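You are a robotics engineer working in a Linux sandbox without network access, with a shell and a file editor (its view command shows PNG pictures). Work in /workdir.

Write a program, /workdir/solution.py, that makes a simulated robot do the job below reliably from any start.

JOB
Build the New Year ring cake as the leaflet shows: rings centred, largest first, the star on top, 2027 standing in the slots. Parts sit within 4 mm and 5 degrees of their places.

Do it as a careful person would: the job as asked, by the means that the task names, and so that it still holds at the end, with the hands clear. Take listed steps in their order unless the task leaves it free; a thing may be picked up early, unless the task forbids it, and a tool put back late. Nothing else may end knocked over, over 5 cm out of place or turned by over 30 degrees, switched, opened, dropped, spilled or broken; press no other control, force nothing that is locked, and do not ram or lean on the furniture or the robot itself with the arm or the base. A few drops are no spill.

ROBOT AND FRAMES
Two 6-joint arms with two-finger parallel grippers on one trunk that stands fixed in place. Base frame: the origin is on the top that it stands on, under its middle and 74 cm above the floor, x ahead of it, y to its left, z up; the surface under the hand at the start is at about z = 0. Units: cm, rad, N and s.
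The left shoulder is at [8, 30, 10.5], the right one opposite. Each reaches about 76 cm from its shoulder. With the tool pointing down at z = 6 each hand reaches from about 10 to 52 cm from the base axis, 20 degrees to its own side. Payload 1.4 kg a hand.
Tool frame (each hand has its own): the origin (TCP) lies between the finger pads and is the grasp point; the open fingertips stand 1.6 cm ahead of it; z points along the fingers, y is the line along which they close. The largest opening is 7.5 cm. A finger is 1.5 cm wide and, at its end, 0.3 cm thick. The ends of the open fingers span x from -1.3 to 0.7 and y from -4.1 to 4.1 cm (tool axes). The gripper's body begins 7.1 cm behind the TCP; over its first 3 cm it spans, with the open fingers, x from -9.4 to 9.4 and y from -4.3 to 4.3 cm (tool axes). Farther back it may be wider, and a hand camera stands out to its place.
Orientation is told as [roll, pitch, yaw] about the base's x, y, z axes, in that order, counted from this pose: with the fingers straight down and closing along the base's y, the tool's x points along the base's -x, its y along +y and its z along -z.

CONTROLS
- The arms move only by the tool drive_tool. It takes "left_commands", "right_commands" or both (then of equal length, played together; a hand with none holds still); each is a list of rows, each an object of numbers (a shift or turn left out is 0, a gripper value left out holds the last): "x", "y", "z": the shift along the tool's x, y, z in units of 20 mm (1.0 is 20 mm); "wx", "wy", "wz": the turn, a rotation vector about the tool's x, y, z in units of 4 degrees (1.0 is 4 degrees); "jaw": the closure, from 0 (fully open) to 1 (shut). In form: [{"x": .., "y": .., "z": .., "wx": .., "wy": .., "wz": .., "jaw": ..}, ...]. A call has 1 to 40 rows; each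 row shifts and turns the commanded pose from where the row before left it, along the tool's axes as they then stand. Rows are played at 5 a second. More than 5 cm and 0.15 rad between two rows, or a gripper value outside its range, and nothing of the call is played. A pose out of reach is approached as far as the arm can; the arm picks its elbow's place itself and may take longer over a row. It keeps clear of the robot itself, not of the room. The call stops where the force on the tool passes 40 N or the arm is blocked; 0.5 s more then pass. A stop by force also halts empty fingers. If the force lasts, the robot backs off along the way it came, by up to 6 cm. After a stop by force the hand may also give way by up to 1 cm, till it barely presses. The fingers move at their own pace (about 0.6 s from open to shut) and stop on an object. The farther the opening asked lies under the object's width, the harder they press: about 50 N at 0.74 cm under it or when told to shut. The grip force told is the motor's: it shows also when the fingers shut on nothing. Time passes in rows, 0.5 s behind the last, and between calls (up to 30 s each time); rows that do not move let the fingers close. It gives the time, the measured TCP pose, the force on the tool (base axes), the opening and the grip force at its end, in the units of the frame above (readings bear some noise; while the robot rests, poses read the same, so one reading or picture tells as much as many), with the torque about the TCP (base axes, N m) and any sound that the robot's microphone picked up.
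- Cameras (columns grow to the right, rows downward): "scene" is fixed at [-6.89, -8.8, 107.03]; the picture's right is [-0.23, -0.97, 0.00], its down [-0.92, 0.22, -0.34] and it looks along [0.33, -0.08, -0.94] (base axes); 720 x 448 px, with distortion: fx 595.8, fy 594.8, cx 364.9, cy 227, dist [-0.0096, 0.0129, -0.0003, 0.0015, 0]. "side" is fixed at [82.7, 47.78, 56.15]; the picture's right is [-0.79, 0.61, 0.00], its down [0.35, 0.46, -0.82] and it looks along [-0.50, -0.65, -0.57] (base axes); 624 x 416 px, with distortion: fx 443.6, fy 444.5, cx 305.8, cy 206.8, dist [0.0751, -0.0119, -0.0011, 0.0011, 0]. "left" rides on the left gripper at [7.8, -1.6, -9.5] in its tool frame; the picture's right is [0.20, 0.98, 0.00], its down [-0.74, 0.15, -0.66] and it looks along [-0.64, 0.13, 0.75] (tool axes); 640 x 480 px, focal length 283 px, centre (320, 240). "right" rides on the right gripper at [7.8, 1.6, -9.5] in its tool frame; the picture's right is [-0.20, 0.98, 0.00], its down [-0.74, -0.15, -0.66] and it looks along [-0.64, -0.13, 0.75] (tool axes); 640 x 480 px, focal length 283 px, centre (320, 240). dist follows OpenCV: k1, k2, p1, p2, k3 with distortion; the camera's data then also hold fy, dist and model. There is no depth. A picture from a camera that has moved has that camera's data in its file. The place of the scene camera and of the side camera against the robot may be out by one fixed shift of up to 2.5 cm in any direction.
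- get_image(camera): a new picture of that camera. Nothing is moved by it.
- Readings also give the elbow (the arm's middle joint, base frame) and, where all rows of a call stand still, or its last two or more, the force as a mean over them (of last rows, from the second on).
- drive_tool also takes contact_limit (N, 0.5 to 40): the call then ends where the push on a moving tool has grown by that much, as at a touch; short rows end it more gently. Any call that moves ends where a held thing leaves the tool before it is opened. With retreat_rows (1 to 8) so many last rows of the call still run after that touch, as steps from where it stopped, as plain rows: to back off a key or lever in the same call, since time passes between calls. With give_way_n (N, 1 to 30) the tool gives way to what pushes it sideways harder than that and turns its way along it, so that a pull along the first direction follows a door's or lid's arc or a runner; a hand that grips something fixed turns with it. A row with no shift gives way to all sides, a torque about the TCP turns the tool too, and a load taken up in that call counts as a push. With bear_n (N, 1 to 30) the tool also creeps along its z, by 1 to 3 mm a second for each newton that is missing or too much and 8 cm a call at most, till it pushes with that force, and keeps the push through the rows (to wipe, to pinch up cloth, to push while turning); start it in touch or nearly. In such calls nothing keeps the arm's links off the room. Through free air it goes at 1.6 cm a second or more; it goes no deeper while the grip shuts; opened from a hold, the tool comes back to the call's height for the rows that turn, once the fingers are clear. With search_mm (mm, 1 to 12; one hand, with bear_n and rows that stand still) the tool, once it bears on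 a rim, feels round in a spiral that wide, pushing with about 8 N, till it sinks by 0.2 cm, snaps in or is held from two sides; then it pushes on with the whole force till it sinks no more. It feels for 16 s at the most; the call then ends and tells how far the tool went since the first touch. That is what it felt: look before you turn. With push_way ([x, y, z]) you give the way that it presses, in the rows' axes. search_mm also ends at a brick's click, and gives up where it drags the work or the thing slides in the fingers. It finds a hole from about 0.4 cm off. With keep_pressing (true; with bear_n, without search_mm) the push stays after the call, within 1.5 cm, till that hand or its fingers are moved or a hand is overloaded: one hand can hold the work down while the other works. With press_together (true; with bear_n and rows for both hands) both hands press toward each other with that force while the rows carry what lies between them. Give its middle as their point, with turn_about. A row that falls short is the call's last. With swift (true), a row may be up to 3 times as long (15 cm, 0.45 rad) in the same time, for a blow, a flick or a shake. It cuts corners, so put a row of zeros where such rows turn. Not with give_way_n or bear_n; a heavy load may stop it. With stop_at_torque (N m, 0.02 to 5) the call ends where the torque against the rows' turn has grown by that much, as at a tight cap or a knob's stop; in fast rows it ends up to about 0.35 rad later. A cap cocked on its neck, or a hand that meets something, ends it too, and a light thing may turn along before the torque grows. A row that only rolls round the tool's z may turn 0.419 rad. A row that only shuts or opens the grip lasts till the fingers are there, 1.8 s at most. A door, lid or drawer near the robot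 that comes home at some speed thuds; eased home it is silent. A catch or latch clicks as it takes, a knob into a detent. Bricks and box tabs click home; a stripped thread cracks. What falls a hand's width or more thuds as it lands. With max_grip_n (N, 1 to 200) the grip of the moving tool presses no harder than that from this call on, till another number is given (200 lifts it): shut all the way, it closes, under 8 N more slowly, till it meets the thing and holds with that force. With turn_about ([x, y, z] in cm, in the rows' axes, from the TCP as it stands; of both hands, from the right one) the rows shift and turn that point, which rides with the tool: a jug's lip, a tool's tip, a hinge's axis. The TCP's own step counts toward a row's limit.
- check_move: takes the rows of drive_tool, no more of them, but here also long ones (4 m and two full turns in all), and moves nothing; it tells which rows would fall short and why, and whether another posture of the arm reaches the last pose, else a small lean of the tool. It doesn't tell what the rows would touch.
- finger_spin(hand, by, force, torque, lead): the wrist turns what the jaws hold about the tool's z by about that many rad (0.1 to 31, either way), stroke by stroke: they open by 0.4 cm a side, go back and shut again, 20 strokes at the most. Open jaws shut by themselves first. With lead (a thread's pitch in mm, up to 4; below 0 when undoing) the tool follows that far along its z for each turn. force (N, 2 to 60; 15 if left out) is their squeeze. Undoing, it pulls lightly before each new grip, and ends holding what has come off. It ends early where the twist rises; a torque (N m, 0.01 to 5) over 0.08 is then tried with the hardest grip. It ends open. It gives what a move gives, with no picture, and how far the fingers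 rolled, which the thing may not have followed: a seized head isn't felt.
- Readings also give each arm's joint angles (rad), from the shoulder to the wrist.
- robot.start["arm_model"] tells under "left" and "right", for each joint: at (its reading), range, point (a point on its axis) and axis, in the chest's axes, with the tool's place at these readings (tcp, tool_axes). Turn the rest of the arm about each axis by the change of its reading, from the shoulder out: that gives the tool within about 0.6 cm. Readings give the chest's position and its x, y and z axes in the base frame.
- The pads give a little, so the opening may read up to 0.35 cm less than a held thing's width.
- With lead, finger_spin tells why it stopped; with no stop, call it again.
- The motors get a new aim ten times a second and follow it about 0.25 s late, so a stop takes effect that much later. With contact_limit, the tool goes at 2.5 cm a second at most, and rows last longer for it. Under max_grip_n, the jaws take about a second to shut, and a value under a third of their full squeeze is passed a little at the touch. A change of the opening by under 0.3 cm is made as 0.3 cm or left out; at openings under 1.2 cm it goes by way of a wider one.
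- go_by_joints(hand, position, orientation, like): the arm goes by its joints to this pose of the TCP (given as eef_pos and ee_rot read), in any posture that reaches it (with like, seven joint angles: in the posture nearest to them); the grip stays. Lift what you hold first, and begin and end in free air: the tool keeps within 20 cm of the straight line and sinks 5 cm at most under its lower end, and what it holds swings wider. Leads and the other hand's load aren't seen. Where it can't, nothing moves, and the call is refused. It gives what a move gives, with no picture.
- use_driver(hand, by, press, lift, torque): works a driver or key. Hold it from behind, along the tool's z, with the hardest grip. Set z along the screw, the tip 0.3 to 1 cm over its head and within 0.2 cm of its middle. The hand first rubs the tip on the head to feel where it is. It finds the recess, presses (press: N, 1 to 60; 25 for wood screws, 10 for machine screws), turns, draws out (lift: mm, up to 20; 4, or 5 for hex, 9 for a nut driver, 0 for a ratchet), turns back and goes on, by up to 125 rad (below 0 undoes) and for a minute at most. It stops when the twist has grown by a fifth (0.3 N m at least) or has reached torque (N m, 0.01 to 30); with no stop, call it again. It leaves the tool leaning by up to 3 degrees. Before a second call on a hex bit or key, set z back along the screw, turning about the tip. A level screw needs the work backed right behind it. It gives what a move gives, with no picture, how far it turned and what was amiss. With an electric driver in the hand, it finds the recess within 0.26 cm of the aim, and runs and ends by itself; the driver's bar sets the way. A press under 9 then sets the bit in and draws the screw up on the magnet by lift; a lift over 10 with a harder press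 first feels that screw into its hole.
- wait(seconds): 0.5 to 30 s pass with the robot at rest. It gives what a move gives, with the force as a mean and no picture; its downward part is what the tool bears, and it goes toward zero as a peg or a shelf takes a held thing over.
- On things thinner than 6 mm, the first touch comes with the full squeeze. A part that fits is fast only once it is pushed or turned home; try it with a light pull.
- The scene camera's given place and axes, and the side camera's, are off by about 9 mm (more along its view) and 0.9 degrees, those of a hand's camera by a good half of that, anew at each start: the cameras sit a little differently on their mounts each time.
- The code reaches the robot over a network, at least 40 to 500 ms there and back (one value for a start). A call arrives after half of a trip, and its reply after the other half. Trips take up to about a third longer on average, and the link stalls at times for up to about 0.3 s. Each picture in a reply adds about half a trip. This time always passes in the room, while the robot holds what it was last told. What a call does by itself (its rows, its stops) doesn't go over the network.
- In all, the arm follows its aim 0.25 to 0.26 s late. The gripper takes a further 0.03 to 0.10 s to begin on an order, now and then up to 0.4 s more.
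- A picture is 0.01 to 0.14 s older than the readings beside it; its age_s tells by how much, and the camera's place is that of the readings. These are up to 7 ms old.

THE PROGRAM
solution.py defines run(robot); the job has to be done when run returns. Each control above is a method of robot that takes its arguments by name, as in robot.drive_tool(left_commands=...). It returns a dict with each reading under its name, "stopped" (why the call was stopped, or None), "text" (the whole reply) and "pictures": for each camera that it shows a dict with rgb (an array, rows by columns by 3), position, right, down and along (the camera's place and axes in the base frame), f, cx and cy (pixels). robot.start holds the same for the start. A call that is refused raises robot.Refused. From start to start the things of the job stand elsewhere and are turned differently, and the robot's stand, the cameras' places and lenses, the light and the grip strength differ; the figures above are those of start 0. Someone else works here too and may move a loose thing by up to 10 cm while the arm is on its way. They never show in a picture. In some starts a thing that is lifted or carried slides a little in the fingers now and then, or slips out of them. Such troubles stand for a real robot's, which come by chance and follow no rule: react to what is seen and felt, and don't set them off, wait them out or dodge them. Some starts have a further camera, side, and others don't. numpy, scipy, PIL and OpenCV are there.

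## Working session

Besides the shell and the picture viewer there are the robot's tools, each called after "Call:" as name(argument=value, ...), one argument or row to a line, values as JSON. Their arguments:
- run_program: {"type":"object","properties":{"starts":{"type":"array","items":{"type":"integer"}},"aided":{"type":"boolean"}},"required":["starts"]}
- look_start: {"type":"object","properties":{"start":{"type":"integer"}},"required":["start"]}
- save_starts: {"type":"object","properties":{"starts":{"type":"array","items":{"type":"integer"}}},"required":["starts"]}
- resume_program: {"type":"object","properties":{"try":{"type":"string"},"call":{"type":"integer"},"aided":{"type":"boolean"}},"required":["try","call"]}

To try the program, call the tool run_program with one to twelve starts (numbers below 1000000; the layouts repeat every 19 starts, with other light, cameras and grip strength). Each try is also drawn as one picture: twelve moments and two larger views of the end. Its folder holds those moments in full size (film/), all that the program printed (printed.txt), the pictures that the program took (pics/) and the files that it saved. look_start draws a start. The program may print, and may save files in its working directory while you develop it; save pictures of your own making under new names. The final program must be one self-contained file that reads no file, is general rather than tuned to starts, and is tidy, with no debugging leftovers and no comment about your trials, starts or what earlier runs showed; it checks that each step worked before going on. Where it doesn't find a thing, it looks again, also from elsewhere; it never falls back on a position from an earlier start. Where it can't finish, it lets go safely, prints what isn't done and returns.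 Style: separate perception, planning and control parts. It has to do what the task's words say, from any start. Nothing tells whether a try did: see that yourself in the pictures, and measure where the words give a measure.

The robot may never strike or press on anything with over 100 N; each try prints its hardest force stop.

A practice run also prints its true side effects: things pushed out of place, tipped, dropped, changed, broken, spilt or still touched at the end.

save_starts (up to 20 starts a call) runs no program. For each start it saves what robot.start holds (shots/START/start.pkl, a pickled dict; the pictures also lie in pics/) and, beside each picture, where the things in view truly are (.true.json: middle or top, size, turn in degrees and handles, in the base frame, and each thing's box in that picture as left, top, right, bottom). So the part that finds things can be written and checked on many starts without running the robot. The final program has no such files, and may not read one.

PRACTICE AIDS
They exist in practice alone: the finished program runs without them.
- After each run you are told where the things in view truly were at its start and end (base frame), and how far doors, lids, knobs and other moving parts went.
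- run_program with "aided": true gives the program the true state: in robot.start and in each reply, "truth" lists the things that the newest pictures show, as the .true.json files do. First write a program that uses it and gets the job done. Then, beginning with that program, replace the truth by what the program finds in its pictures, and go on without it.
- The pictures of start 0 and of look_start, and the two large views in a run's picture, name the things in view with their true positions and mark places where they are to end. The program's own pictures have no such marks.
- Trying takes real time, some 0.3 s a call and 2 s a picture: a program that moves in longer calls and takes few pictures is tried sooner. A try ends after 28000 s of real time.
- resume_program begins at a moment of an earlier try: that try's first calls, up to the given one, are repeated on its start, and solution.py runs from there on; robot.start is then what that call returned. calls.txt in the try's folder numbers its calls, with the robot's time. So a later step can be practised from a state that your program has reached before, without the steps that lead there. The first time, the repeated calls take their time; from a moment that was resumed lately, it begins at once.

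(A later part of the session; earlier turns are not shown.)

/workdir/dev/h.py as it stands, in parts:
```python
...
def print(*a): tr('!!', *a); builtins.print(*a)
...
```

Call:
run_program(
  starts=[510,511,512,513,514,515,516,517,518,519],
)

```text
start 510: the program ran to its end; ended at 954 s after 579 calls; force stops 0; side effects: none; picture: runs/059_start510/film.png
truly, at the start (base frame, cm): slate cake board middle [41.5, -21.0, 1.0], turned -90.0 degrees; almond ring middle [28.0, 13.0, 1.1], turned -90.0 degrees; almond ring middle [49.7, -55.8, 1.1], turned -81.0 degrees; almond ring middle [44.4, 1.6, 1.1], turned -90.0 degrees; almond ring middle [34.4, -45.5, 1.1], turned -81.0 degrees; almond ring middle [31.3, -60.9, 1.1], turned -81.0 degrees; almond ring middle [47.3, 16.4, 1.1], turned -90.0 degrees; almond ring middle [28.0, 13.0, 1.1], turned -90.0 degrees; almond ring middle [49.7, -55.8, 1.1], turned -81.0 degrees; almond ring middle [44.4, 1.6, 1.1], turned -90.0 degrees; almond ring middle [34.4, -45.5, 1.1], turned -81.0 degrees; chocolate star topper middle [24.4, -2.0, 3.9], turned -90.0 degrees; chocolate figure two middle [25.0, -17.4, 3.7], turned -89.0 degrees; chocolate figure zero middle [25.3, -29.4, 3.7], turned -89.0 degrees; chocolate figure two middle [25.1, -23.4, 3.7], turned -89.0 degrees; chocolate figure seven middle [24.9, -11.4, 3.7], turned -89.0 degrees
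truly, at the end (base frame, cm): slate cake board middle [41.5, -21.0, 1.0], turned -90.0 degrees; almond ring middle [44.1, -20.7, 1.9], turned -164.0 degrees; almond ring middle [44.0, -21.0, 3.3], turned -20.0 degrees; almond ring middle [44.1, -20.9, 4.7], turned -100.0 degrees; almond ring middle [44.0, -21.0, 6.1], turned -29.0 degrees; almond ring middle [44.0, -21.0, 7.5], turned -22.0 degrees; almond ring middle [44.0, -20.9, 8.9], turned -79.0 degrees; almond ring middle [44.1, -20.9, 10.3], turned -120.0 degrees; almond ring middle [44.0, -20.8, 11.7], turned -60.0 degrees; almond ring middle [44.1, -21.0, 13.1], turned -105.0 degrees; almond ring middle [44.1, -20.9, 14.5], turned -45.0 degrees; chocolate star topper middle [44.0, -20.9, 17.6], turned -91.0 degrees; chocolate figure two middle [31.2, -23.5, 4.1], turned -90.0 degrees; chocolate figure zero middle [31.2, -18.6, 4.1], turned -90.0 degrees; chocolate figure two middle [31.2, -13.4, 4.1], turned -90.0 degrees; chocolate figure seven middle [31.2, -28.6, 4.1], turned -90.0 degrees
 173 s  Moved the 16.0 cm ring with the right hand; it is 0.14 cm from its place.
 242 s  Moved the 14.8 cm ring with the right hand; it is 0.33 cm from its place.
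 285 s  Pushed the 14.8 cm ring with the right hand; it is 0.05 cm from its place.
 334 s  Moved the 13.6 cm ring with the right hand; it is 0.07 cm from its place.
 378 s  Moved the 12.4 cm ring with the right hand; it is 0.01 cm from its place.
 429 s  Moved the 11.2 cm ring with the right hand; it is 0.02 cm from its place.
 501 s  Moved the 10.0 cm ring with the left hand; it is 36.37 cm from its place.
 561 s  Moved the 10.0 cm ring with the right hand; it is 0.06 cm from its place.
 600 s  Moved the 8.8 cm ring with the right hand; it is 0.16 cm from its place.
 643 s  Moved the 7.6 cm ring with the right hand; it is 0.12 cm from its place.
 685 s  Moved the 6.4 cm ring with the right hand; it is 0.08 cm from its place.
 718 s  Moved the 5.2 cm ring with the right hand; it is 0.09 cm from its place.
 768 s  Moved the star with the right hand; it is 0.10 cm from its place.
 816 s  Moved a figure 7 with the right hand; it is 0.08 cm from its place.
 848 s  Moved a figure 2 with the right hand; it is 0.12 cm from its place.
 886 s  Moved a figure 0 with the right hand; it is 0.07 cm from its place.
 928 s  Moved a figure 2 with the right hand; it is 0.02 cm from its place.
The cake is built.

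start 511: the program ran to its end; ended at 1244 s after 788 calls; force stops 0; side effects: none; picture: runs/059_start511/film.png
truly, at the start (base frame, cm): slate cake board middle [40.6, -20.5, 1.0], turned -91.0 degrees; almond ring middle [21.2, 13.0, 1.1], turned -89.0 degrees; almond ring middle [46.6, -58.6, 1.1], turned -94.0 degrees; almond ring middle [37.8, 1.9, 1.1], turned -89.0 degrees; almond ring middle [34.0, -45.2, 1.1], turned -94.0 degrees; almond ring middle [27.5, -59.5, 1.1], turned -94.0 degrees; almond ring middle [40.5, 16.7, 1.1], turned -89.0 degrees; almond ring middle [21.2, 13.0, 1.1], turned -89.0 degrees; almond ring middle [46.6, -58.6, 1.1], turned -94.0 degrees; almond ring middle [37.8, 1.9, 1.1], turned -89.0 degrees; almond ring middle [34.0, -45.2, 1.1], turned -94.0 degrees; chocolate star topper middle [17.8, -2.0, 3.9], turned -89.0 degrees; chocolate figure two middle [21.3, -17.4, 3.7], turned -84.0 degrees; chocolate figure zero middle [22.5, -29.4, 3.7], turned -84.0 degrees; chocolate figure two middle [21.9, -23.4, 3.7], turned -84.0 degrees; chocolate figure seven middle [20.7, -11.5, 3.7], turned -84.0 degrees
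truly, at the end (base frame, cm): slate cake board middle [40.6, -20.5, 1.0], turned -91.0 degrees; almond ring middle [43.3, -20.6, 1.9], turned -160.0 degrees; almond ring middle [43.1, -20.5, 3.3], turned -78.0 degrees; almond ring middle [43.1, -20.5, 4.7], turned -125.0 degrees; almond ring middle [43.1, -20.4, 6.1], turned -55.0 degrees; almond ring middle [43.2, -20.5, 7.5], turned -9.0 degrees; almond ring middle [43.2, -20.5, 8.9], turned -151.0 degrees; almond ring middle [43.1, -20.5, 10.3], turned -117.0 degrees; almond ring middle [43.1, -20.6, 11.7], turned -65.0 degrees; almond ring middle [43.1, -20.5, 13.1], turned -106.0 degrees; almond ring middle [43.1, -20.5, 14.5], turned -61.0 degrees; chocolate star topper middle [43.1, -20.5, 17.6], turned -91.0 degrees; chocolate figure two middle [30.6, -12.7, 4.1], turned -91.0 degrees; chocolate figure zero middle [30.5, -17.9, 4.1], turned -91.0 degrees; chocolate figure two middle [30.3, -22.8, 4.1], turned -91.0 degrees; chocolate figure seven middle [30.2, -27.9, 4.1], turned -91.0 degrees
 175 s  Moved the 16.0 cm ring with the right hand; it is 0.18 cm from its place.
 225 s  Moved the 14.8 cm ring with the right hand; it is 0.32 cm from its place.
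 255 s  Pushed the 14.8 cm ring with the right hand; it is 0.05 cm from its place.
 307 s  Moved the 13.6 cm ring with the right hand; it is 0.26 cm from its place.
 361 s  Trouble: the 14.8 cm ring is not where it was
 474 s  Moved the 13.6 cm ring with the right hand; it is 22.72 cm from its place.
 509 s  Trouble: the right arm was stopped: stopped in row 21 (right hand): the held thing left the tool; the commanded pose is now the measured one
 614 s  Moved the 14.8 cm ring with the right hand; it is 0.07 cm from its place.
 657 s  Moved the 13.6 cm ring with the right hand; it is 0.10 cm from its place.
 700 s  Moved the 12.4 cm ring with the right hand; it is 0.09 cm from its place.
 746 s  Moved the 11.2 cm ring with the right hand; it is 0.14 cm from its place.
 800 s  Moved the 10.0 cm ring with the left hand; it is 32.18 cm from its place.
 862 s  Moved the 10.0 cm ring with the right hand; it is 0.07 cm from its place.
 896 s  Moved the 8.8 cm ring with the right hand; it is 0.01 cm from its place.
 931 s  Moved the 7.6 cm ring with the right hand; it is 0.09 cm from its place.
 969 s  Moved the 6.4 cm ring with the right hand; it is 0.03 cm from its place.
1006 s  Moved the 5.2 cm ring with the right hand; it is 0.08 cm from its place.
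1054 s  Moved the star with the right hand; it is 0.06 cm from its place.
1102 s  Moved a figure 7 with the right hand; it is 0.26 cm from its place.
1137 s  Moved a figure 2 with the right hand; it is 0.05 cm from its place.
1178 s  Moved a figure 0 with the right hand; it is 0.09 cm from its place.
1217 s  Moved a figure 2 with the right hand; it is 0.12 cm from its place.
The cake is built.

start 512: the program ran to its end; ended at 1147 s after 844 calls; force stops 0; side effects: none; picture: runs/059_start512/film.png
truly, at the start (base frame, cm): slate cake board middle [43.2, -20.8, 1.0], turned -90.0 degrees; almond ring middle [30.2, 12.5, 1.1], turned -90.0 degrees; almond ring middle [52.2, -58.6, 1.1], turned -93.0 degrees; almond ring middle [46.5, 1.0, 1.1], turned -90.0 degrees; almond ring middle [39.5, -45.3, 1.1], turned -93.0 degrees; almond ring middle [33.1, -59.6, 1.1], turned -93.0 degrees; almond ring middle [49.5, 15.8, 1.1], turned -90.0 degrees; almond ring middle [30.2, 12.5, 1.1], turned -90.0 degrees; almond ring middle [52.2, -58.6, 1.1], turned -93.0 degrees; almond ring middle [46.5, 1.0, 1.1], turned -90.0 degrees; almond ring middle [39.5, -45.3, 1.1], turned -93.0 degrees; chocolate star topper middle [26.5, -2.5, 3.9], turned -90.0 degrees; chocolate figure two middle [21.7, -20.3, 3.7], turned -67.0 degrees; chocolate figure zero middle [26.3, -31.4, 3.7], turned -67.0 degrees; chocolate figure two middle [24.0, -25.8, 3.7], turned -67.0 degrees; chocolate figure seven middle [19.4, -14.8, 3.7], turned -67.0 degrees
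truly, at the end (base frame, cm): slate cake board middle [43.2, -20.8, 1.0], turned -90.0 degrees; almond ring middle [45.7, -20.7, 1.9], turned -110.0 degrees; almond ring middle [45.8, -20.6, 3.3], turned -26.0 degrees; almond ring middle [45.7, -20.9, 4.7], turned -104.0 degrees; almond ring middle [45.7, -20.5, 6.1], turned -52.0 degrees; almond ring middle [45.6, -20.7, 7.5], turned -22.0 degrees; almond ring middle [45.9, -20.9, 8.9], turned -114.0 degrees; almond ring middle [45.9, -20.8, 10.3], turned -120.0 degrees; almond ring middle [45.5, -20.8, 11.7], turned -62.0 degrees; almond ring middle [45.6, -20.7, 13.1], turned -105.0 degrees; almond ring middle [45.5, -20.6, 14.5], turned -75.0 degrees; chocolate star topper middle [45.5, -20.6, 17.6], turned -90.0 degrees; chocolate figure two middle [32.9, -13.2, 4.1], turned -90.0 degrees; chocolate figure zero middle [33.0, -18.4, 4.1], turned -90.0 degrees; chocolate figure two middle [32.9, -23.4, 4.1], turned -90.0 degrees; chocolate figure seven middle [33.0, -28.4, 4.1], turned -90.0 degrees
 138 s  Trouble: the right arm was stopped: stopped in row 7 (right hand): the held thing left the tool; the commanded pose is now the measured one
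 198 s  Moved the 16.0 cm ring with the right hand; it is 0.20 cm from its place.
 253 s  Moved the 14.8 cm ring with the right hand; it is 0.16 cm from its place.
 308 s  Pushed the 16.0 cm ring with the right hand; it is 0.09 cm from its place.
 345 s  Pushed the 14.8 cm ring with the right hand; it is 0.15 cm from its place.
 399 s  Moved the 13.6 cm ring with the right hand; it is 0.10 cm from its place.
 450 s  Moved the 12.4 cm ring with the right hand; it is 0.26 cm from its place.
 502 s  Moved the 11.2 cm ring with the right hand; it is 0.32 cm from its place.
 530 s  Pushed the 11.2 cm ring with the right hand; it is 0.10 cm from its place.
 583 s  Moved the 10.0 cm ring with the left hand; it is 33.04 cm from its place.
 650 s  Moved the 10.0 cm ring with the right hand; it is 0.22 cm from its place.
 689 s  Moved the 8.8 cm ring with the right hand; it is 0.25 cm from its place.
 736 s  Moved the 7.6 cm ring with the right hand; it is 0.16 cm from its place.
 781 s  Moved the 6.4 cm ring with the right hand; it is 0.02 cm from its place.
 813 s  Moved the 5.2 cm ring with the right hand; it is 0.03 cm from its place.
 868 s  Moved the star with the right hand; it is 0.23 cm from its place.
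 939 s  Moved a figure 7 with the right hand; it is 0.13 cm from its place.
 970 s  Moved a figure 2 with the right hand; it is 0.14 cm from its place.
1083 s  Moved a figure 0 with the right hand; it is 0.15 cm from its place.
1126 s  Moved a figure 2 with the right hand; it is 0.02 cm from its place.
The cake is built.

start 513: the program ran to its end; ended at 817 s after 544 calls; force stops 0; side effects: none; picture: runs/059_start513/film.png
truly, at the start (base frame, cm): slate cake board middle [41.0, -20.8, 1.0], turned -89.0 degrees; almond ring middle [29.1, 12.8, 1.1], turned -90.0 degrees; almond ring middle [40.2, -57.2, 1.1], turned -83.0 degrees; almond ring middle [45.4, 1.4, 1.1], turned -90.0 degrees; almond ring middle [25.3, -46.3, 1.1], turned -83.0 degrees; almond ring middle [21.6, -61.6, 1.1], turned -83.0 degrees; almond ring middle [48.4, 16.2, 1.1], turned -90.0 degrees; almond ring middle [29.1, 12.8, 1.1], turned -90.0 degrees; almond ring middle [40.2, -57.2, 1.1], turned -83.0 degrees; almond ring middle [45.4, 1.4, 1.1], turned -90.0 degrees; almond ring middle [25.3, -46.3, 1.1], turned -83.0 degrees; chocolate star topper middle [25.4, -2.2, 3.9], turned -90.0 degrees; chocolate figure two middle [20.3, -17.9, 3.7], turned -87.0 degrees; chocolate figure zero middle [21.0, -29.9, 3.7], turned -87.0 degrees; chocolate figure two middle [20.7, -23.9, 3.7], turned -87.0 degrees; chocolate figure seven middle [20.0, -12.0, 3.7], turned -87.0 degrees
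truly, at the end (base frame, cm): slate cake board middle [41.0, -20.8, 1.0], turned -89.0 degrees; almond ring middle [43.5, -20.9, 1.9], turned -121.0 degrees; almond ring middle [43.6, -20.6, 3.3], turned -42.0 degrees; almond ring middle [43.5, -21.0, 4.7], turned -99.0 degrees; almond ring middle [43.5, -20.7, 6.1], turned -21.0 degrees; almond ring middle [43.6, -20.7, 7.5], turned 11.0 degrees; almond ring middle [43.7, -20.8, 8.9], turned -110.0 degrees; almond ring middle [43.6, -20.7, 10.3], turned -135.0 degrees; almond ring middle [43.7, -20.7, 11.7], turned -59.0 degrees; almond ring middle [43.4, -20.8, 13.1], turned -104.0 degrees; almond ring middle [43.6, -20.8, 14.5], turned -44.0 degrees; chocolate star topper middle [43.6, -20.7, 17.6], turned -89.0 degrees; chocolate figure two middle [30.8, -23.4, 4.1], turned -89.0 degrees; chocolate figure zero middle [30.7, -18.5, 4.1], turned -89.0 degrees; chocolate figure two middle [19.4, -23.7, 1.4], turned -94.0 degrees; chocolate figure seven middle [30.9, -28.5, 4.1], turned -89.0 degrees
 165 s  Moved the 16.0 cm ring with the right hand; it is 0.03 cm from its place.
 220 s  Moved the 14.8 cm ring with the right hand; it is 0.13 cm from its place.
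 269 s  Moved the 13.6 cm ring with the right hand; it is 0.26 cm from its place.
 320 s  Moved the 12.4 cm ring with the right hand; it is 0.10 cm from its place.
 371 s  Moved the 11.2 cm ring with the right hand; it is 0.09 cm from its place.
 432 s  Moved the 10.0 cm ring with the left hand; it is 33.10 cm from its place.
 499 s  Moved the 10.0 cm ring with the right hand; it is 0.14 cm from its place.
 535 s  Moved the 8.8 cm ring with the right hand; it is 0.07 cm from its place.
 577 s  Moved the 7.6 cm ring with the right hand; it is 0.14 cm from its place.
 610 s  Moved the 6.4 cm ring with the right hand; it is 0.10 cm from its place.
 641 s  Moved the 5.2 cm ring with the right hand; it is 0.07 cm from its place.
 676 s  Moved the star with the right hand; it is 0.06 cm from its place.
 717 s  Moved a figure 7 with the right hand; it is 0.07 cm from its place.
 746 s  Moved a figure 2 with the right hand; it is 0.07 cm from its place.
 776 s  Moved a figure 0 with the right hand; it is 0.05 cm from its place.
 791 s  Trouble: a figure 2 is not in the fingers
Giving up: a figure 2 is out of reach
Not in place: a figure 2.

start 514: the program ran to its end; ended at 783 s after 538 calls; force stops 0; side effects: none; picture: runs/059_start514/film.png
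truly, at the start (base frame, cm): slate cake board middle [40.4, -20.8, 1.0], turned -93.0 degrees; almond ring middle [23.5, 13.7, 1.1], turned -91.0 degrees; almond ring middle [44.8, -60.0, 1.1], turned -95.0 degrees; almond ring middle [39.5, 1.8, 1.1], turned -91.0 degrees; almond ring middle [32.3, -46.5, 1.1], turned -95.0 degrees; almond ring middle [25.7, -60.7, 1.1], turned -95.0 degrees; almond ring middle [42.9, 16.5, 1.1], turned -91.0 degrees; almond ring middle [23.5, 13.7, 1.1], turned -91.0 degrees; almond ring middle [44.8, -60.0, 1.1], turned -95.0 degrees; almond ring middle [39.5, 1.8, 1.1], turned -91.0 degrees; almond ring middle [32.3, -46.5, 1.1], turned -95.0 degrees; chocolate star topper middle [19.5, -1.2, 3.9], turned -91.0 degrees; chocolate figure two middle [19.8, -17.6, 3.7], turned -93.0 degrees; chocolate figure zero middle [19.1, -29.6, 3.7], turned -93.0 degrees; chocolate figure two middle [19.5, -23.6, 3.7], turned -93.0 degrees; chocolate figure seven middle [20.1, -11.7, 3.7], turned -93.0 degrees
truly, at the end (base frame, cm): slate cake board middle [40.4, -20.8, 1.0], turned -93.0 degrees; almond ring middle [42.7, -20.9, 1.9], turned -169.0 degrees; almond ring middle [43.0, -20.9, 3.3], turned -27.0 degrees; almond ring middle [42.9, -21.0, 4.7], turned -102.0 degrees; almond ring middle [42.9, -20.8, 6.1], turned -55.0 degrees; almond ring middle [42.9, -20.9, 7.5], turned -10.0 degrees; almond ring middle [42.9, -20.9, 8.9], turned -132.0 degrees; almond ring middle [43.0, -20.9, 10.3], turned -122.0 degrees; almond ring middle [42.8, -20.8, 11.7], turned -60.0 degrees; almond ring middle [43.0, -20.8, 13.1], turned -108.0 degrees; almond ring middle [43.1, -20.9, 14.5], turned -62.0 degrees; chocolate star topper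 middle [43.1, -20.9, 17.6], turned -94.0 degrees; chocolate figure two middle [30.5, -12.8, 4.1], turned -93.0 degrees; chocolate figure zero middle [30.3, -17.8, 4.1], turned -92.0 degrees; chocolate figure two middle [30.0, -22.8, 4.1], turned -93.0 degrees; chocolate figure seven middle [29.8, -27.9, 4.1], turned -93.0 degrees
 167 s  Moved the 16.0 cm ring with the right hand; it is 0.14 cm from its place.
 214 s  Moved the 14.8 cm ring with the right hand; it is 0.09 cm from its place.
 257 s  Moved the 13.6 cm ring with the right hand; it is 0.09 cm from its place.
 302 s  Moved the 12.4 cm ring with the right hand; it is 0.14 cm from its place.
 347 s  Moved the 11.2 cm ring with the right hand; it is 0.06 cm from its place.
 396 s  Moved the 10.0 cm ring with the left hand; it is 33.63 cm from its place.
 451 s  Moved the 10.0 cm ring with the right hand; it is 0.05 cm from its place.
 483 s  Moved the 8.8 cm ring with the right hand; it is 0.12 cm from its place.
 509 s  Moved the 7.6 cm ring with the right hand; it is 0.13 cm from its place.
 548 s  Moved the 6.4 cm ring with the right hand; it is 0.15 cm from its place.
 577 s  Moved the 5.2 cm ring with the right hand; it is 0.12 cm from its place.
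 616 s  Moved the star with the right hand; it is 0.14 cm from its place.
 654 s  Moved a figure 7 with the right hand; it is 0.16 cm from its place.
 686 s  Moved a figure 2 with the right hand; it is 0.05 cm from its place.
 725 s  Moved a figure 0 with the right hand; it is 0.01 cm from its place.
 759 s  Moved a figure 2 with the right hand; it is 0.04 cm from its place.
The cake is built.

start 515: the program ran to its end; ended at 1295 s after 663 calls; force stops 0; side effects: rc ring8 broken; picture: runs/059_start515/film.png
truly, at the start (base frame, cm): slate cake board middle [36.5, 3.8, 1.0], turned -91.0 degrees; almond ring middle [22.3, 38.5, 1.1], turned -89.0 degrees; almond ring middle [49.9, -35.0, 1.1], turned -96.0 degrees; almond ring middle [38.9, 27.4, 1.1], turned -89.0 degrees; almond ring middle [37.8, -21.1, 1.1], turned -96.0 degrees; almond ring middle [30.8, -35.1, 1.1], turned -96.0 degrees; almond ring middle [41.5, 42.3, 1.1], turned -89.0 degrees; almond ring middle [22.3, 38.5, 1.1], turned -89.0 degrees; almond ring middle [49.9, -35.0, 1.1], turned -96.0 degrees; almond ring middle [38.9, 27.4, 1.1], turned -89.0 degrees; almond ring middle [37.8, -21.1, 1.1], turned -96.0 degrees; chocolate star topper middle [19.0, 23.4, 3.9], turned -89.0 degrees; chocolate figure two middle [15.9, 6.7, 3.7], turned -105.0 degrees; chocolate figure zero middle [12.8, -4.9, 3.7], turned -105.0 degrees; chocolate figure two middle [14.3, 0.9, 3.7], turned -105.0 degrees; chocolate figure seven middle [17.4, 12.4, 3.7], turned -105.0 degrees
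truly, at the end (base frame, cm): slate cake board middle [36.5, 3.8, 1.0], turned -91.0 degrees; almond ring middle [39.2, 3.8, 1.9], turned -177.0 degrees; almond ring middle [38.8, 3.8, 3.3], turned -30.0 degrees; almond ring middle [39.0, 3.7, 4.7], turned -136.0 degrees; almond ring middle [38.9, 3.9, 6.1], turned -78.0 degrees; almond ring middle [39.1, 3.7, 7.5], turned -159.0 degrees; almond ring middle [39.1, 3.8, 8.9], turned -173.0 degrees; almond ring middle [39.0, 3.7, 10.3], turned -108.0 degrees; almond ring middle [39.1, 3.8, 11.7], turned -63.0 degrees; almond ring middle [38.9, 3.7, 13.1], turned -107.0 degrees; almond ring middle [37.8, -21.2, 1.1], turned -96.0 degrees; chocolate star topper middle [19.0, 23.4, 3.9], turned -89.0 degrees; chocolate figure two middle [15.9, 6.7, 3.7], turned -105.0 degrees; chocolate figure zero middle [12.8, -4.9, 3.7], turned -105.0 degrees; chocolate figure two middle [14.3, 0.9, 3.7], turned -105.0 degrees; chocolate figure seven middle [17.4, 12.4, 3.7], turned -105.0 degrees
 196 s  Moved the 16.0 cm ring with the left hand; it is 0.05 cm from its place.
 267 s  Moved the 14.8 cm ring with the right hand; it is 0.23 cm from its place.
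 337 s  Moved the 13.6 cm ring with the left hand; it is 0.11 cm from its place.
 402 s  Moved the 12.4 cm ring with the right hand; it is 0.12 cm from its place.
 509 s  Pushed the 13.6 cm ring with the left hand; it is 0.07 cm from its place.
 578 s  Pushed the 12.4 cm ring with the left hand; it is 0.18 cm from its place.
 640 s  Moved the 11.2 cm ring with the right hand; it is 0.11 cm from its place.
 706 s  Moved the 10.0 cm ring with the left hand; it is 0.09 cm from its place.
 796 s  Trouble: the 11.2 cm ring is not where it was
1041 s  Moved the 11.2 cm ring with the left hand; it is 0.08 cm from its place.
1106 s  Moved the 10.0 cm ring with the right hand; it is 0.07 cm from its place.
1149 s  Moved the 8.8 cm ring with the left hand; it is 0.05 cm from its place.
1204 s  Moved the 7.6 cm ring with the right hand; it is 0.04 cm from its place.
1258 s  Moved the 6.4 cm ring with the left hand; it is 0.33 cm from its place.
1287 s  Pushed the 6.4 cm ring with the left hand; it is 0.10 cm from its place.
Giving up: the time is up
Not in place: the 5.2 cm ring, the star, a figure 2, a figure 0, a figure 2, a figure 7.

start 516: the program ran to its end; ended at 942 s after 603 calls; force stops 0; side effects: rc ring5 broken; picture: runs/059_start516/film.png
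truly, at the start (base frame, cm): slate cake board middle [41.5, -21.0, 1.0], turned -90.0 degrees; almond ring middle [29.1, 13.2, 1.1], turned -90.0 degrees; almond ring middle [46.2, -58.1, 1.1], turned -83.0 degrees; almond ring middle [45.5, 1.8, 1.1], turned -90.0 degrees; almond ring middle [31.3, -47.4, 1.1], turned -83.0 degrees; almond ring middle [27.6, -62.7, 1.1], turned -83.0 degrees; almond ring middle [48.4, 16.6, 1.1], turned -90.0 degrees; almond ring middle [29.1, 13.2, 1.1], turned -90.0 degrees; almond ring middle [46.2, -58.1, 1.1], turned -83.0 degrees; almond ring middle [45.5, 1.8, 1.1], turned -90.0 degrees; almond ring middle [31.3, -47.4, 1.1], turned -83.0 degrees; chocolate star topper middle [25.5, -1.8, 3.9], turned -90.0 degrees; chocolate figure two middle [19.0, -19.9, 3.7], turned -77.0 degrees; chocolate figure zero middle [21.7, -31.6, 3.7], turned -77.0 degrees; chocolate figure two middle [20.4, -25.7, 3.7], turned -77.0 degrees; chocolate figure seven middle [17.7, -14.1, 3.7], turned -77.0 degrees
truly, at the end (base frame, cm): slate cake board middle [41.5, -21.0, 1.0], turned -90.0 degrees; almond ring middle [44.0, -21.0, 1.9], turned -127.0 degrees; almond ring middle [44.2, -21.1, 3.3], turned -30.0 degrees; almond ring middle [44.0, -21.2, 4.7], turned -128.0 degrees; almond ring middle [44.1, -21.2, 6.1], turned -31.0 degrees; almond ring middle [44.0, -21.0, 7.5], turned -7.0 degrees; almond ring middle [44.3, -20.9, 8.9], turned -137.0 degrees; almond ring middle [29.2, 13.2, 1.1], turned -89.0 degrees; almond ring middle [46.2, -58.1, 1.1], turned -83.0 degrees; almond ring middle [45.5, 1.8, 1.1], turned -90.0 degrees; almond ring middle [31.3, -47.4, 1.1], turned -83.0 degrees; chocolate star topper middle [25.5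, -1.8, 3.9], turned -90.0 degrees; chocolate figure two middle [19.0, -19.9, 3.7], turned -77.0 degrees; chocolate figure zero middle [21.7, -31.6, 3.7], turned -77.0 degrees; chocolate figure two middle [20.4, -25.7, 3.7], turned -77.0 degrees; chocolate figure seven middle [17.7, -14.1, 3.7], turned -77.0 degrees
 148 s  Trouble: the right arm was stopped: stopped in row 20 (right hand): the held thing left the tool; the commanded pose is now the measured one
 213 s  Moved the 16.0 cm ring with the right hand; it is 0.10 cm from its place.
 270 s  Moved the 14.8 cm ring with the right hand; it is 0.10 cm from its place.
 312 s  Moved the 13.6 cm ring with the right hand; it is 0.30 cm from its place.
 339 s  Pushed the 13.6 cm ring with the right hand; it is 0.11 cm from its place.
 387 s  Moved the 12.4 cm ring with the right hand; it is 0.14 cm from its place.
 438 s  Moved the 11.2 cm ring with the right hand; it is 0.09 cm from its place.
 498 s  Moved the 10.0 cm ring with the left hand; it is 32.86 cm from its place.
 550 s  Moved the 10.0 cm ring with the right hand; it is 0.39 cm from its place.
 553 s  Trouble: the 10.0 cm ring is not where it was
 580 s  Trouble: the 10.0 cm ring is not where it was
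 608 s  Trouble: the 10.0 cm ring is not where it was
 635 s  Trouble: the 10.0 cm ring is not where it was
 663 s  Trouble: the 10.0 cm ring is not where it was
 689 s  Trouble: the 10.0 cm ring is not where it was
 740 s  Moved the 10.0 cm ring with the right hand; it is 0.96 cm from its place.
 786 s  Moved the 10.0 cm ring with the right hand; it is 1.38 cm from its place.
 805 s  Trouble: the 10.0 cm ring gives too much in the fingers
 866 s  Pushed the 11.2 cm ring with the right hand; it is 0.03 cm from its place.
 934 s  Moved the 10.0 cm ring with the right hand; it is 0.45 cm from its place.
Giving up: the 10.0 cm ring does not get to its place
Not in place: the 10.0 cm ring, the 8.8 cm ring, the 7.6 cm ring, the 6.4 cm ring, the 5.2 cm ring, the star, a figure 2, a figure 0, a figure 2, a figure 7.

start 517: the program ran to its end; ended at 1171 s after 716 calls; force stops 0; side effects: none; picture: runs/059_start517/film.png
truly, at the start (base frame, cm): slate cake board middle [41.5, -21.0, 1.0], turned -90.0 degrees; almond ring middle [28.8, 13.4, 1.1], turned -90.0 degrees; almond ring middle [53.4, -56.6, 1.1], turned -94.0 degrees; almond ring middle [45.1, 1.9, 1.1], turned -90.0 degrees; almond ring middle [40.8, -43.2, 1.1], turned -94.0 degrees; almond ring middle [34.3, -57.4, 1.1], turned -94.0 degrees; almond ring middle [48.1, 16.7, 1.1], turned -90.0 degrees; almond ring middle [28.8, 13.4, 1.1], turned -90.0 degrees; almond ring middle [53.4, -56.6, 1.1], turned -94.0 degrees; almond ring middle [45.1, 1.9, 1.1], turned -90.0 degrees; almond ring middle [40.8, -43.2, 1.1], turned -94.0 degrees; chocolate star topper middle [25.1, -1.6, 3.9], turned -90.0 degrees; chocolate figure two middle [22.0, -17.6, 3.7], turned -106.0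 degrees; chocolate figure zero middle [18.7, -29.2, 3.7], turned -106.0 degrees; chocolate figure two middle [20.3, -23.3, 3.7], turned -106.0 degrees; chocolate figure seven middle [23.6, -11.9, 3.7], turned -106.0 degrees
truly, at the end (base frame, cm): slate cake board middle [41.5, -21.0, 1.0], turned -90.0 degrees; almond ring middle [44.0, -20.9, 1.9], turned -122.0 degrees; almond ring middle [44.1, -21.4, 3.3], turned -70.0 degrees; almond ring middle [43.8, -21.0, 4.7], turned -128.0 degrees; almond ring middle [44.1, -20.9, 6.1], turned -52.0 degrees; almond ring middle [44.0, -21.0, 7.5], turned -60.0 degrees; almond ring middle [43.9, -21.0, 8.9], turned -130.0 degrees; almond ring middle [44.0, -20.8, 10.3], turned -117.0 degrees; almond ring middle [43.9, -20.9, 11.7], turned -60.0 degrees; almond ring middle [43.9, -20.9, 13.1], turned -120.0 degrees; almond ring middle [44.0, -20.9, 14.5], turned -60.0 degrees; chocolate star topper middle [44.0, -20.9, 17.6], turned -90.0 degrees; chocolate figure two middle [31.2, -13.5, 4.1], turned -90.0 degrees; chocolate figure zero middle [31.2, -18.6, 4.1], turned -90.0 degrees; chocolate figure two middle [31.2, -23.5, 4.1], turned -90.0 degrees; chocolate figure seven middle [31.2, -28.6, 4.1], turned -90.0 degrees
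 176 s  Moved the 16.0 cm ring with the right hand; it is 0.05 cm from its place.
 208 s  Trouble: the right arm was stopped: stopped in row 5 (right hand): the held thing left the tool; the commanded pose is now the measured one
 280 s  Moved the 14.8 cm ring with the right hand; it is 0.51 cm from its place.
 312 s  Pushed the 14.8 cm ring with the right hand; it is 0.26 cm from its place.
 360 s  Moved the 13.6 cm ring with the right hand; it is 0.16 cm from its place.
 418 s  Pushed the 14.8 cm ring with the right hand; it is 0.44 cm from its place.
 450 s  Trouble: the 14.8 cm ring is not where it was
 529 s  Moved the 12.4 cm ring with the right hand; it is 0.03 cm from its place.
 626 s  Moved the 11.2 cm ring with the right hand; it is 0.04 cm from its place.
 682 s  Moved the 10.0 cm ring with the left hand; it is 33.11 cm from its place.
 755 s  Moved the 10.0 cm ring with the right hand; it is 0.09 cm from its place.
 796 s  Moved the 8.8 cm ring with the right hand; it is 0.15 cm from its place.
 833 s  Moved the 7.6 cm ring with the right hand; it is 0.13 cm from its place.
 874 s  Moved the 6.4 cm ring with the right hand; it is 0.08 cm from its place.
 913 s  Moved the 5.2 cm ring with the right hand; it is 0.05 cm from its place.
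 965 s  Moved the star with the right hand; it is 0.14 cm from its place.
1016 s  Moved a figure 7 with the right hand; it is 0.10 cm from its place.
1058 s  Moved a figure 2 with the right hand; it is 0.05 cm from its place.
1099 s  Moved a figure 0 with the right hand; it is 0.05 cm from its place.
1141 s  Moved a figure 2 with the right hand; it is 0.03 cm from its place.
The cake is built.

start 518: the program ran to its end; ended at 1054 s after 630 calls; force stops 0; side effects: none; picture: runs/059_start518/film.png
truly, at the start (base frame, cm): slate cake board middle [41.5, -21.0, 1.0], turned -90.0 degrees; almond ring middle [29.1, 12.5, 1.1], turned -88.0 degrees; almond ring middle [41.9, -58.0, 1.1], turned -96.0 degrees; almond ring middle [45.8, 1.5, 1.1], turned -88.0 degrees; almond ring middle [29.8, -44.1, 1.1], turned -96.0 degrees; almond ring middle [22.8, -58.2, 1.1], turned -96.0 degrees; almond ring middle [48.3, 16.4, 1.1], turned -88.0 degrees; almond ring middle [29.1, 12.5, 1.1], turned -88.0 degrees; almond ring middle [41.9, -58.0, 1.1], turned -96.0 degrees; almond ring middle [45.8, 1.5, 1.1], turned -88.0 degrees; almond ring middle [29.8, -44.1, 1.1], turned -96.0 degrees; chocolate star topper middle [25.9, -2.6, 3.9], turned -88.0 degrees; chocolate figure two middle [21.8, -18.6, 3.7], turned -86.0 degrees; chocolate figure zero middle [22.5, -30.6, 3.7], turned -86.0 degrees; chocolate figure two middle [22.1, -24.5, 3.7], turned -86.0 degrees; chocolate figure seven middle [21.4, -12.7, 3.7], turned -86.0 degrees
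truly, at the end (base frame, cm): slate cake board middle [41.5, -21.0, 1.0], turned -90.0 degrees; almond ring middle [44.1, -21.0, 1.9], turned -120.0 degrees; almond ring middle [44.2, -21.0, 3.3], turned -31.0 degrees; almond ring middle [44.1, -21.0, 4.7], turned -91.0 degrees; almond ring middle [44.1, -21.0, 6.1], turned -54.0 degrees; almond ring middle [44.0, -21.1, 7.5], turned -8.0 degrees; almond ring middle [44.1, -21.0, 8.9], turned -108.0 degrees; almond ring middle [44.1, -20.9, 10.3], turned -123.0 degrees; almond ring middle [44.1, -20.9, 11.7], turned -59.0 degrees; almond ring middle [44.1, -20.9, 13.1], turned -105.0 degrees; almond ring middle [43.9, -20.9, 14.5], turned -89.0 degrees; chocolate star topper middle [44.0, -20.9, 17.6], turned -91.0 degrees; chocolate figure two middle [31.2, -13.5, 4.1], turned -90.0 degrees; chocolate figure zero middle [31.2, -18.5, 4.1], turned -90.0 degrees; chocolate figure two middle [31.2, -23.5, 4.1], turned -90.0 degrees; chocolate figure seven middle [31.2, -28.5, 4.1], turned -90.0 degrees
 196 s  Moved the 16.0 cm ring with the right hand; it is 0.07 cm from its place.
 251 s  Moved the 14.8 cm ring with the right hand; it is 0.14 cm from its place.
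 303 s  Moved the 13.6 cm ring with the right hand; it is 0.04 cm from its place.
 366 s  Moved the 12.4 cm ring with the right hand; it is 0.10 cm from its place.
 433 s  Moved the 11.2 cm ring with the right hand; it is 0.10 cm from its place.
 502 s  Moved the 10.0 cm ring with the left hand; it is 33.02 cm from its place.
 571 s  Moved the 10.0 cm ring with the right hand; it is 0.03 cm from its place.
 624 s  Moved the 8.8 cm ring with the right hand; it is 0.08 cm from its place.
 665 s  Moved the 7.6 cm ring with the right hand; it is 0.13 cm from its place.
 715 s  Moved the 6.4 cm ring with the right hand; it is 0.07 cm from its place.
 744 s  Trouble: the right arm was stopped: stopped in row 5 (right hand): the held thing left the tool; the commanded pose is now the measured one
 796 s  Moved the 5.2 cm ring with the right hand; it is 0.06 cm from its place.
 846 s  Moved the star with the right hand; it is 0.13 cm from its place.
 896 s  Moved a figure 7 with the right hand; it is 0.05 cm from its place.
 935 s  Moved a figure 2 with the right hand; it is 0.02 cm from its place.
 991 s  Moved a figure 0 with the right hand; it is 0.07 cm from its place.
1028 s  Moved a figure 2 with the right hand; it is 0.03 cm from its place.
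The cake is built.

start 519: the program ran to its end; ended at 813 s after 575 calls; force stops 0; side effects: none; picture: runs/059_start519/film.png
truly, at the start (base frame, cm): slate cake board middle [36.5, -26.0, 1.0], turned -90.0 degrees; almond ring middle [24.5, 8.5, 1.1], turned -92.0 degrees; almond ring middle [46.8, -66.1, 1.1], turned -104.0 degrees; almond ring middle [40.4, -3.6, 1.1], turned -92.0 degrees; almond ring middle [36.7, -50.7, 1.1], turned -104.0 degrees; almond ring middle [27.8, -63.6, 1.1], turned -104.0 degrees; almond ring middle [43.9, 11.1, 1.1], turned -92.0 degrees; almond ring middle [24.5, 8.5, 1.1], turned -92.0 degrees; almond ring middle [46.8, -66.1, 1.1], turned -104.0 degrees; almond ring middle [40.4, -3.6, 1.1], turned -92.0 degrees; almond ring middle [36.7, -50.7, 1.1], turned -104.0 degrees; chocolate star topper middle [20.2, -6.3, 3.9], turned -92.0 degrees; chocolate figure two middle [19.4, -23.7, 3.7], turned -97.0 degrees; chocolate figure zero middle [17.9, -35.7, 3.7], turned -97.0 degrees; chocolate figure two middle [18.7, -29.7, 3.7], turned -97.0 degrees; chocolate figure seven middle [20.1, -17.8, 3.7], turned -97.0 degrees
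truly, at the end (base frame, cm): slate cake board middle [36.5, -26.0, 1.0], turned -90.0 degrees; almond ring middle [39.0, -25.9, 1.9], turned -158.0 degrees; almond ring middle [39.1, -26.1, 3.3], turned -21.0 degrees; almond ring middle [39.0, -25.9, 4.7], turned -137.0 degrees; almond ring middle [39.3, -25.9, 6.1], turned -53.0 degrees; almond ring middle [39.2, -26.1, 7.5], turned -45.0 degrees; almond ring middle [39.1, -26.0, 8.9], turned -131.0 degrees; almond ring middle [39.2, -25.9, 10.3], turned -123.0 degrees; almond ring middle [38.9, -26.0, 11.7], turned -60.0 degrees; almond ring middle [39.1, -26.1, 13.1], turned -105.0 degrees; almond ring middle [39.0, -26.0, 14.5], turned -77.0 degrees; chocolate star topper middle [39.0, -26.0, 17.6], turned -90.0 degrees; chocolate figure two middle [26.2, -28.4, 4.1], turned -90.0 degrees; chocolate figure zero middle [26.2, -23.4, 4.1], turned -90.0 degrees; chocolate figure two middle [26.2, -18.5, 4.1], turned -90.0 degrees; chocolate figure seven middle [26.2, -33.6, 4.1], turned -90.0 degrees
 164 s  Moved the 16.0 cm ring with the right hand; it is 0.12 cm from its place.
 212 s  Moved the 14.8 cm ring with the right hand; it is 0.29 cm from its place.
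 231 s  Pushed the 14.8 cm ring with the right hand; it is 0.14 cm from its place.
 276 s  Moved the 13.6 cm ring with the right hand; it is 0.17 cm from its place.
 322 s  Moved the 12.4 cm ring with the right hand; it is 0.17 cm from its place.
 365 s  Moved the 11.2 cm ring with the right hand; it is 0.16 cm from its place.
 413 s  Moved the 10.0 cm ring with the right hand; it is 0.11 cm from its place.
 445 s  Moved the 8.8 cm ring with the right hand; it is 0.24 cm from its place.
 488 s  Moved the 7.6 cm ring with the right hand; it is 0.13 cm from its place.
 522 s  Moved the 6.4 cm ring with the right hand; it is 0.15 cm from its place.
 556 s  Moved the 5.2 cm ring with the right hand; it is 0.41 cm from its place.
 585 s  Pushed the 5.2 cm ring with the right hand; it is 0.04 cm from its place.
 632 s  Moved the star with the right hand; it is 0.07 cm from its place.
 670 s  Moved a figure 0 with the right hand; it is 0.05 cm from its place.
 714 s  Moved a figure 7 with the right hand; it is 0.11 cm from its place.
 748 s  Moved a figure 2 with the right hand; it is 0.04 cm from its place.
 790 s  Moved a figure 2 with the right hand; it is 0.11 cm from its place.
The cake is built.
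```

```bash
cd /workdir; ls runs | tail -10
```

```text
059_start510
059_start511
059_start512
059_start513
059_start514
059_start515
059_start516
059_start517
059_start518
059_start519
```

```bash
cd /workdir; cp dev/sol_final.py solution.py; diff runs/059_start510/solution.py solution.py; OMP_NUM_THREADS=1 python3 -c "import solution; print(callable(solution.run), solution.TIME_ALLOWED)"
```

```text
2787c2787
< TIME_ALLOWED = 1270.0
---
> TIME_ALLOWED = 2480.0
True 2480.0
```

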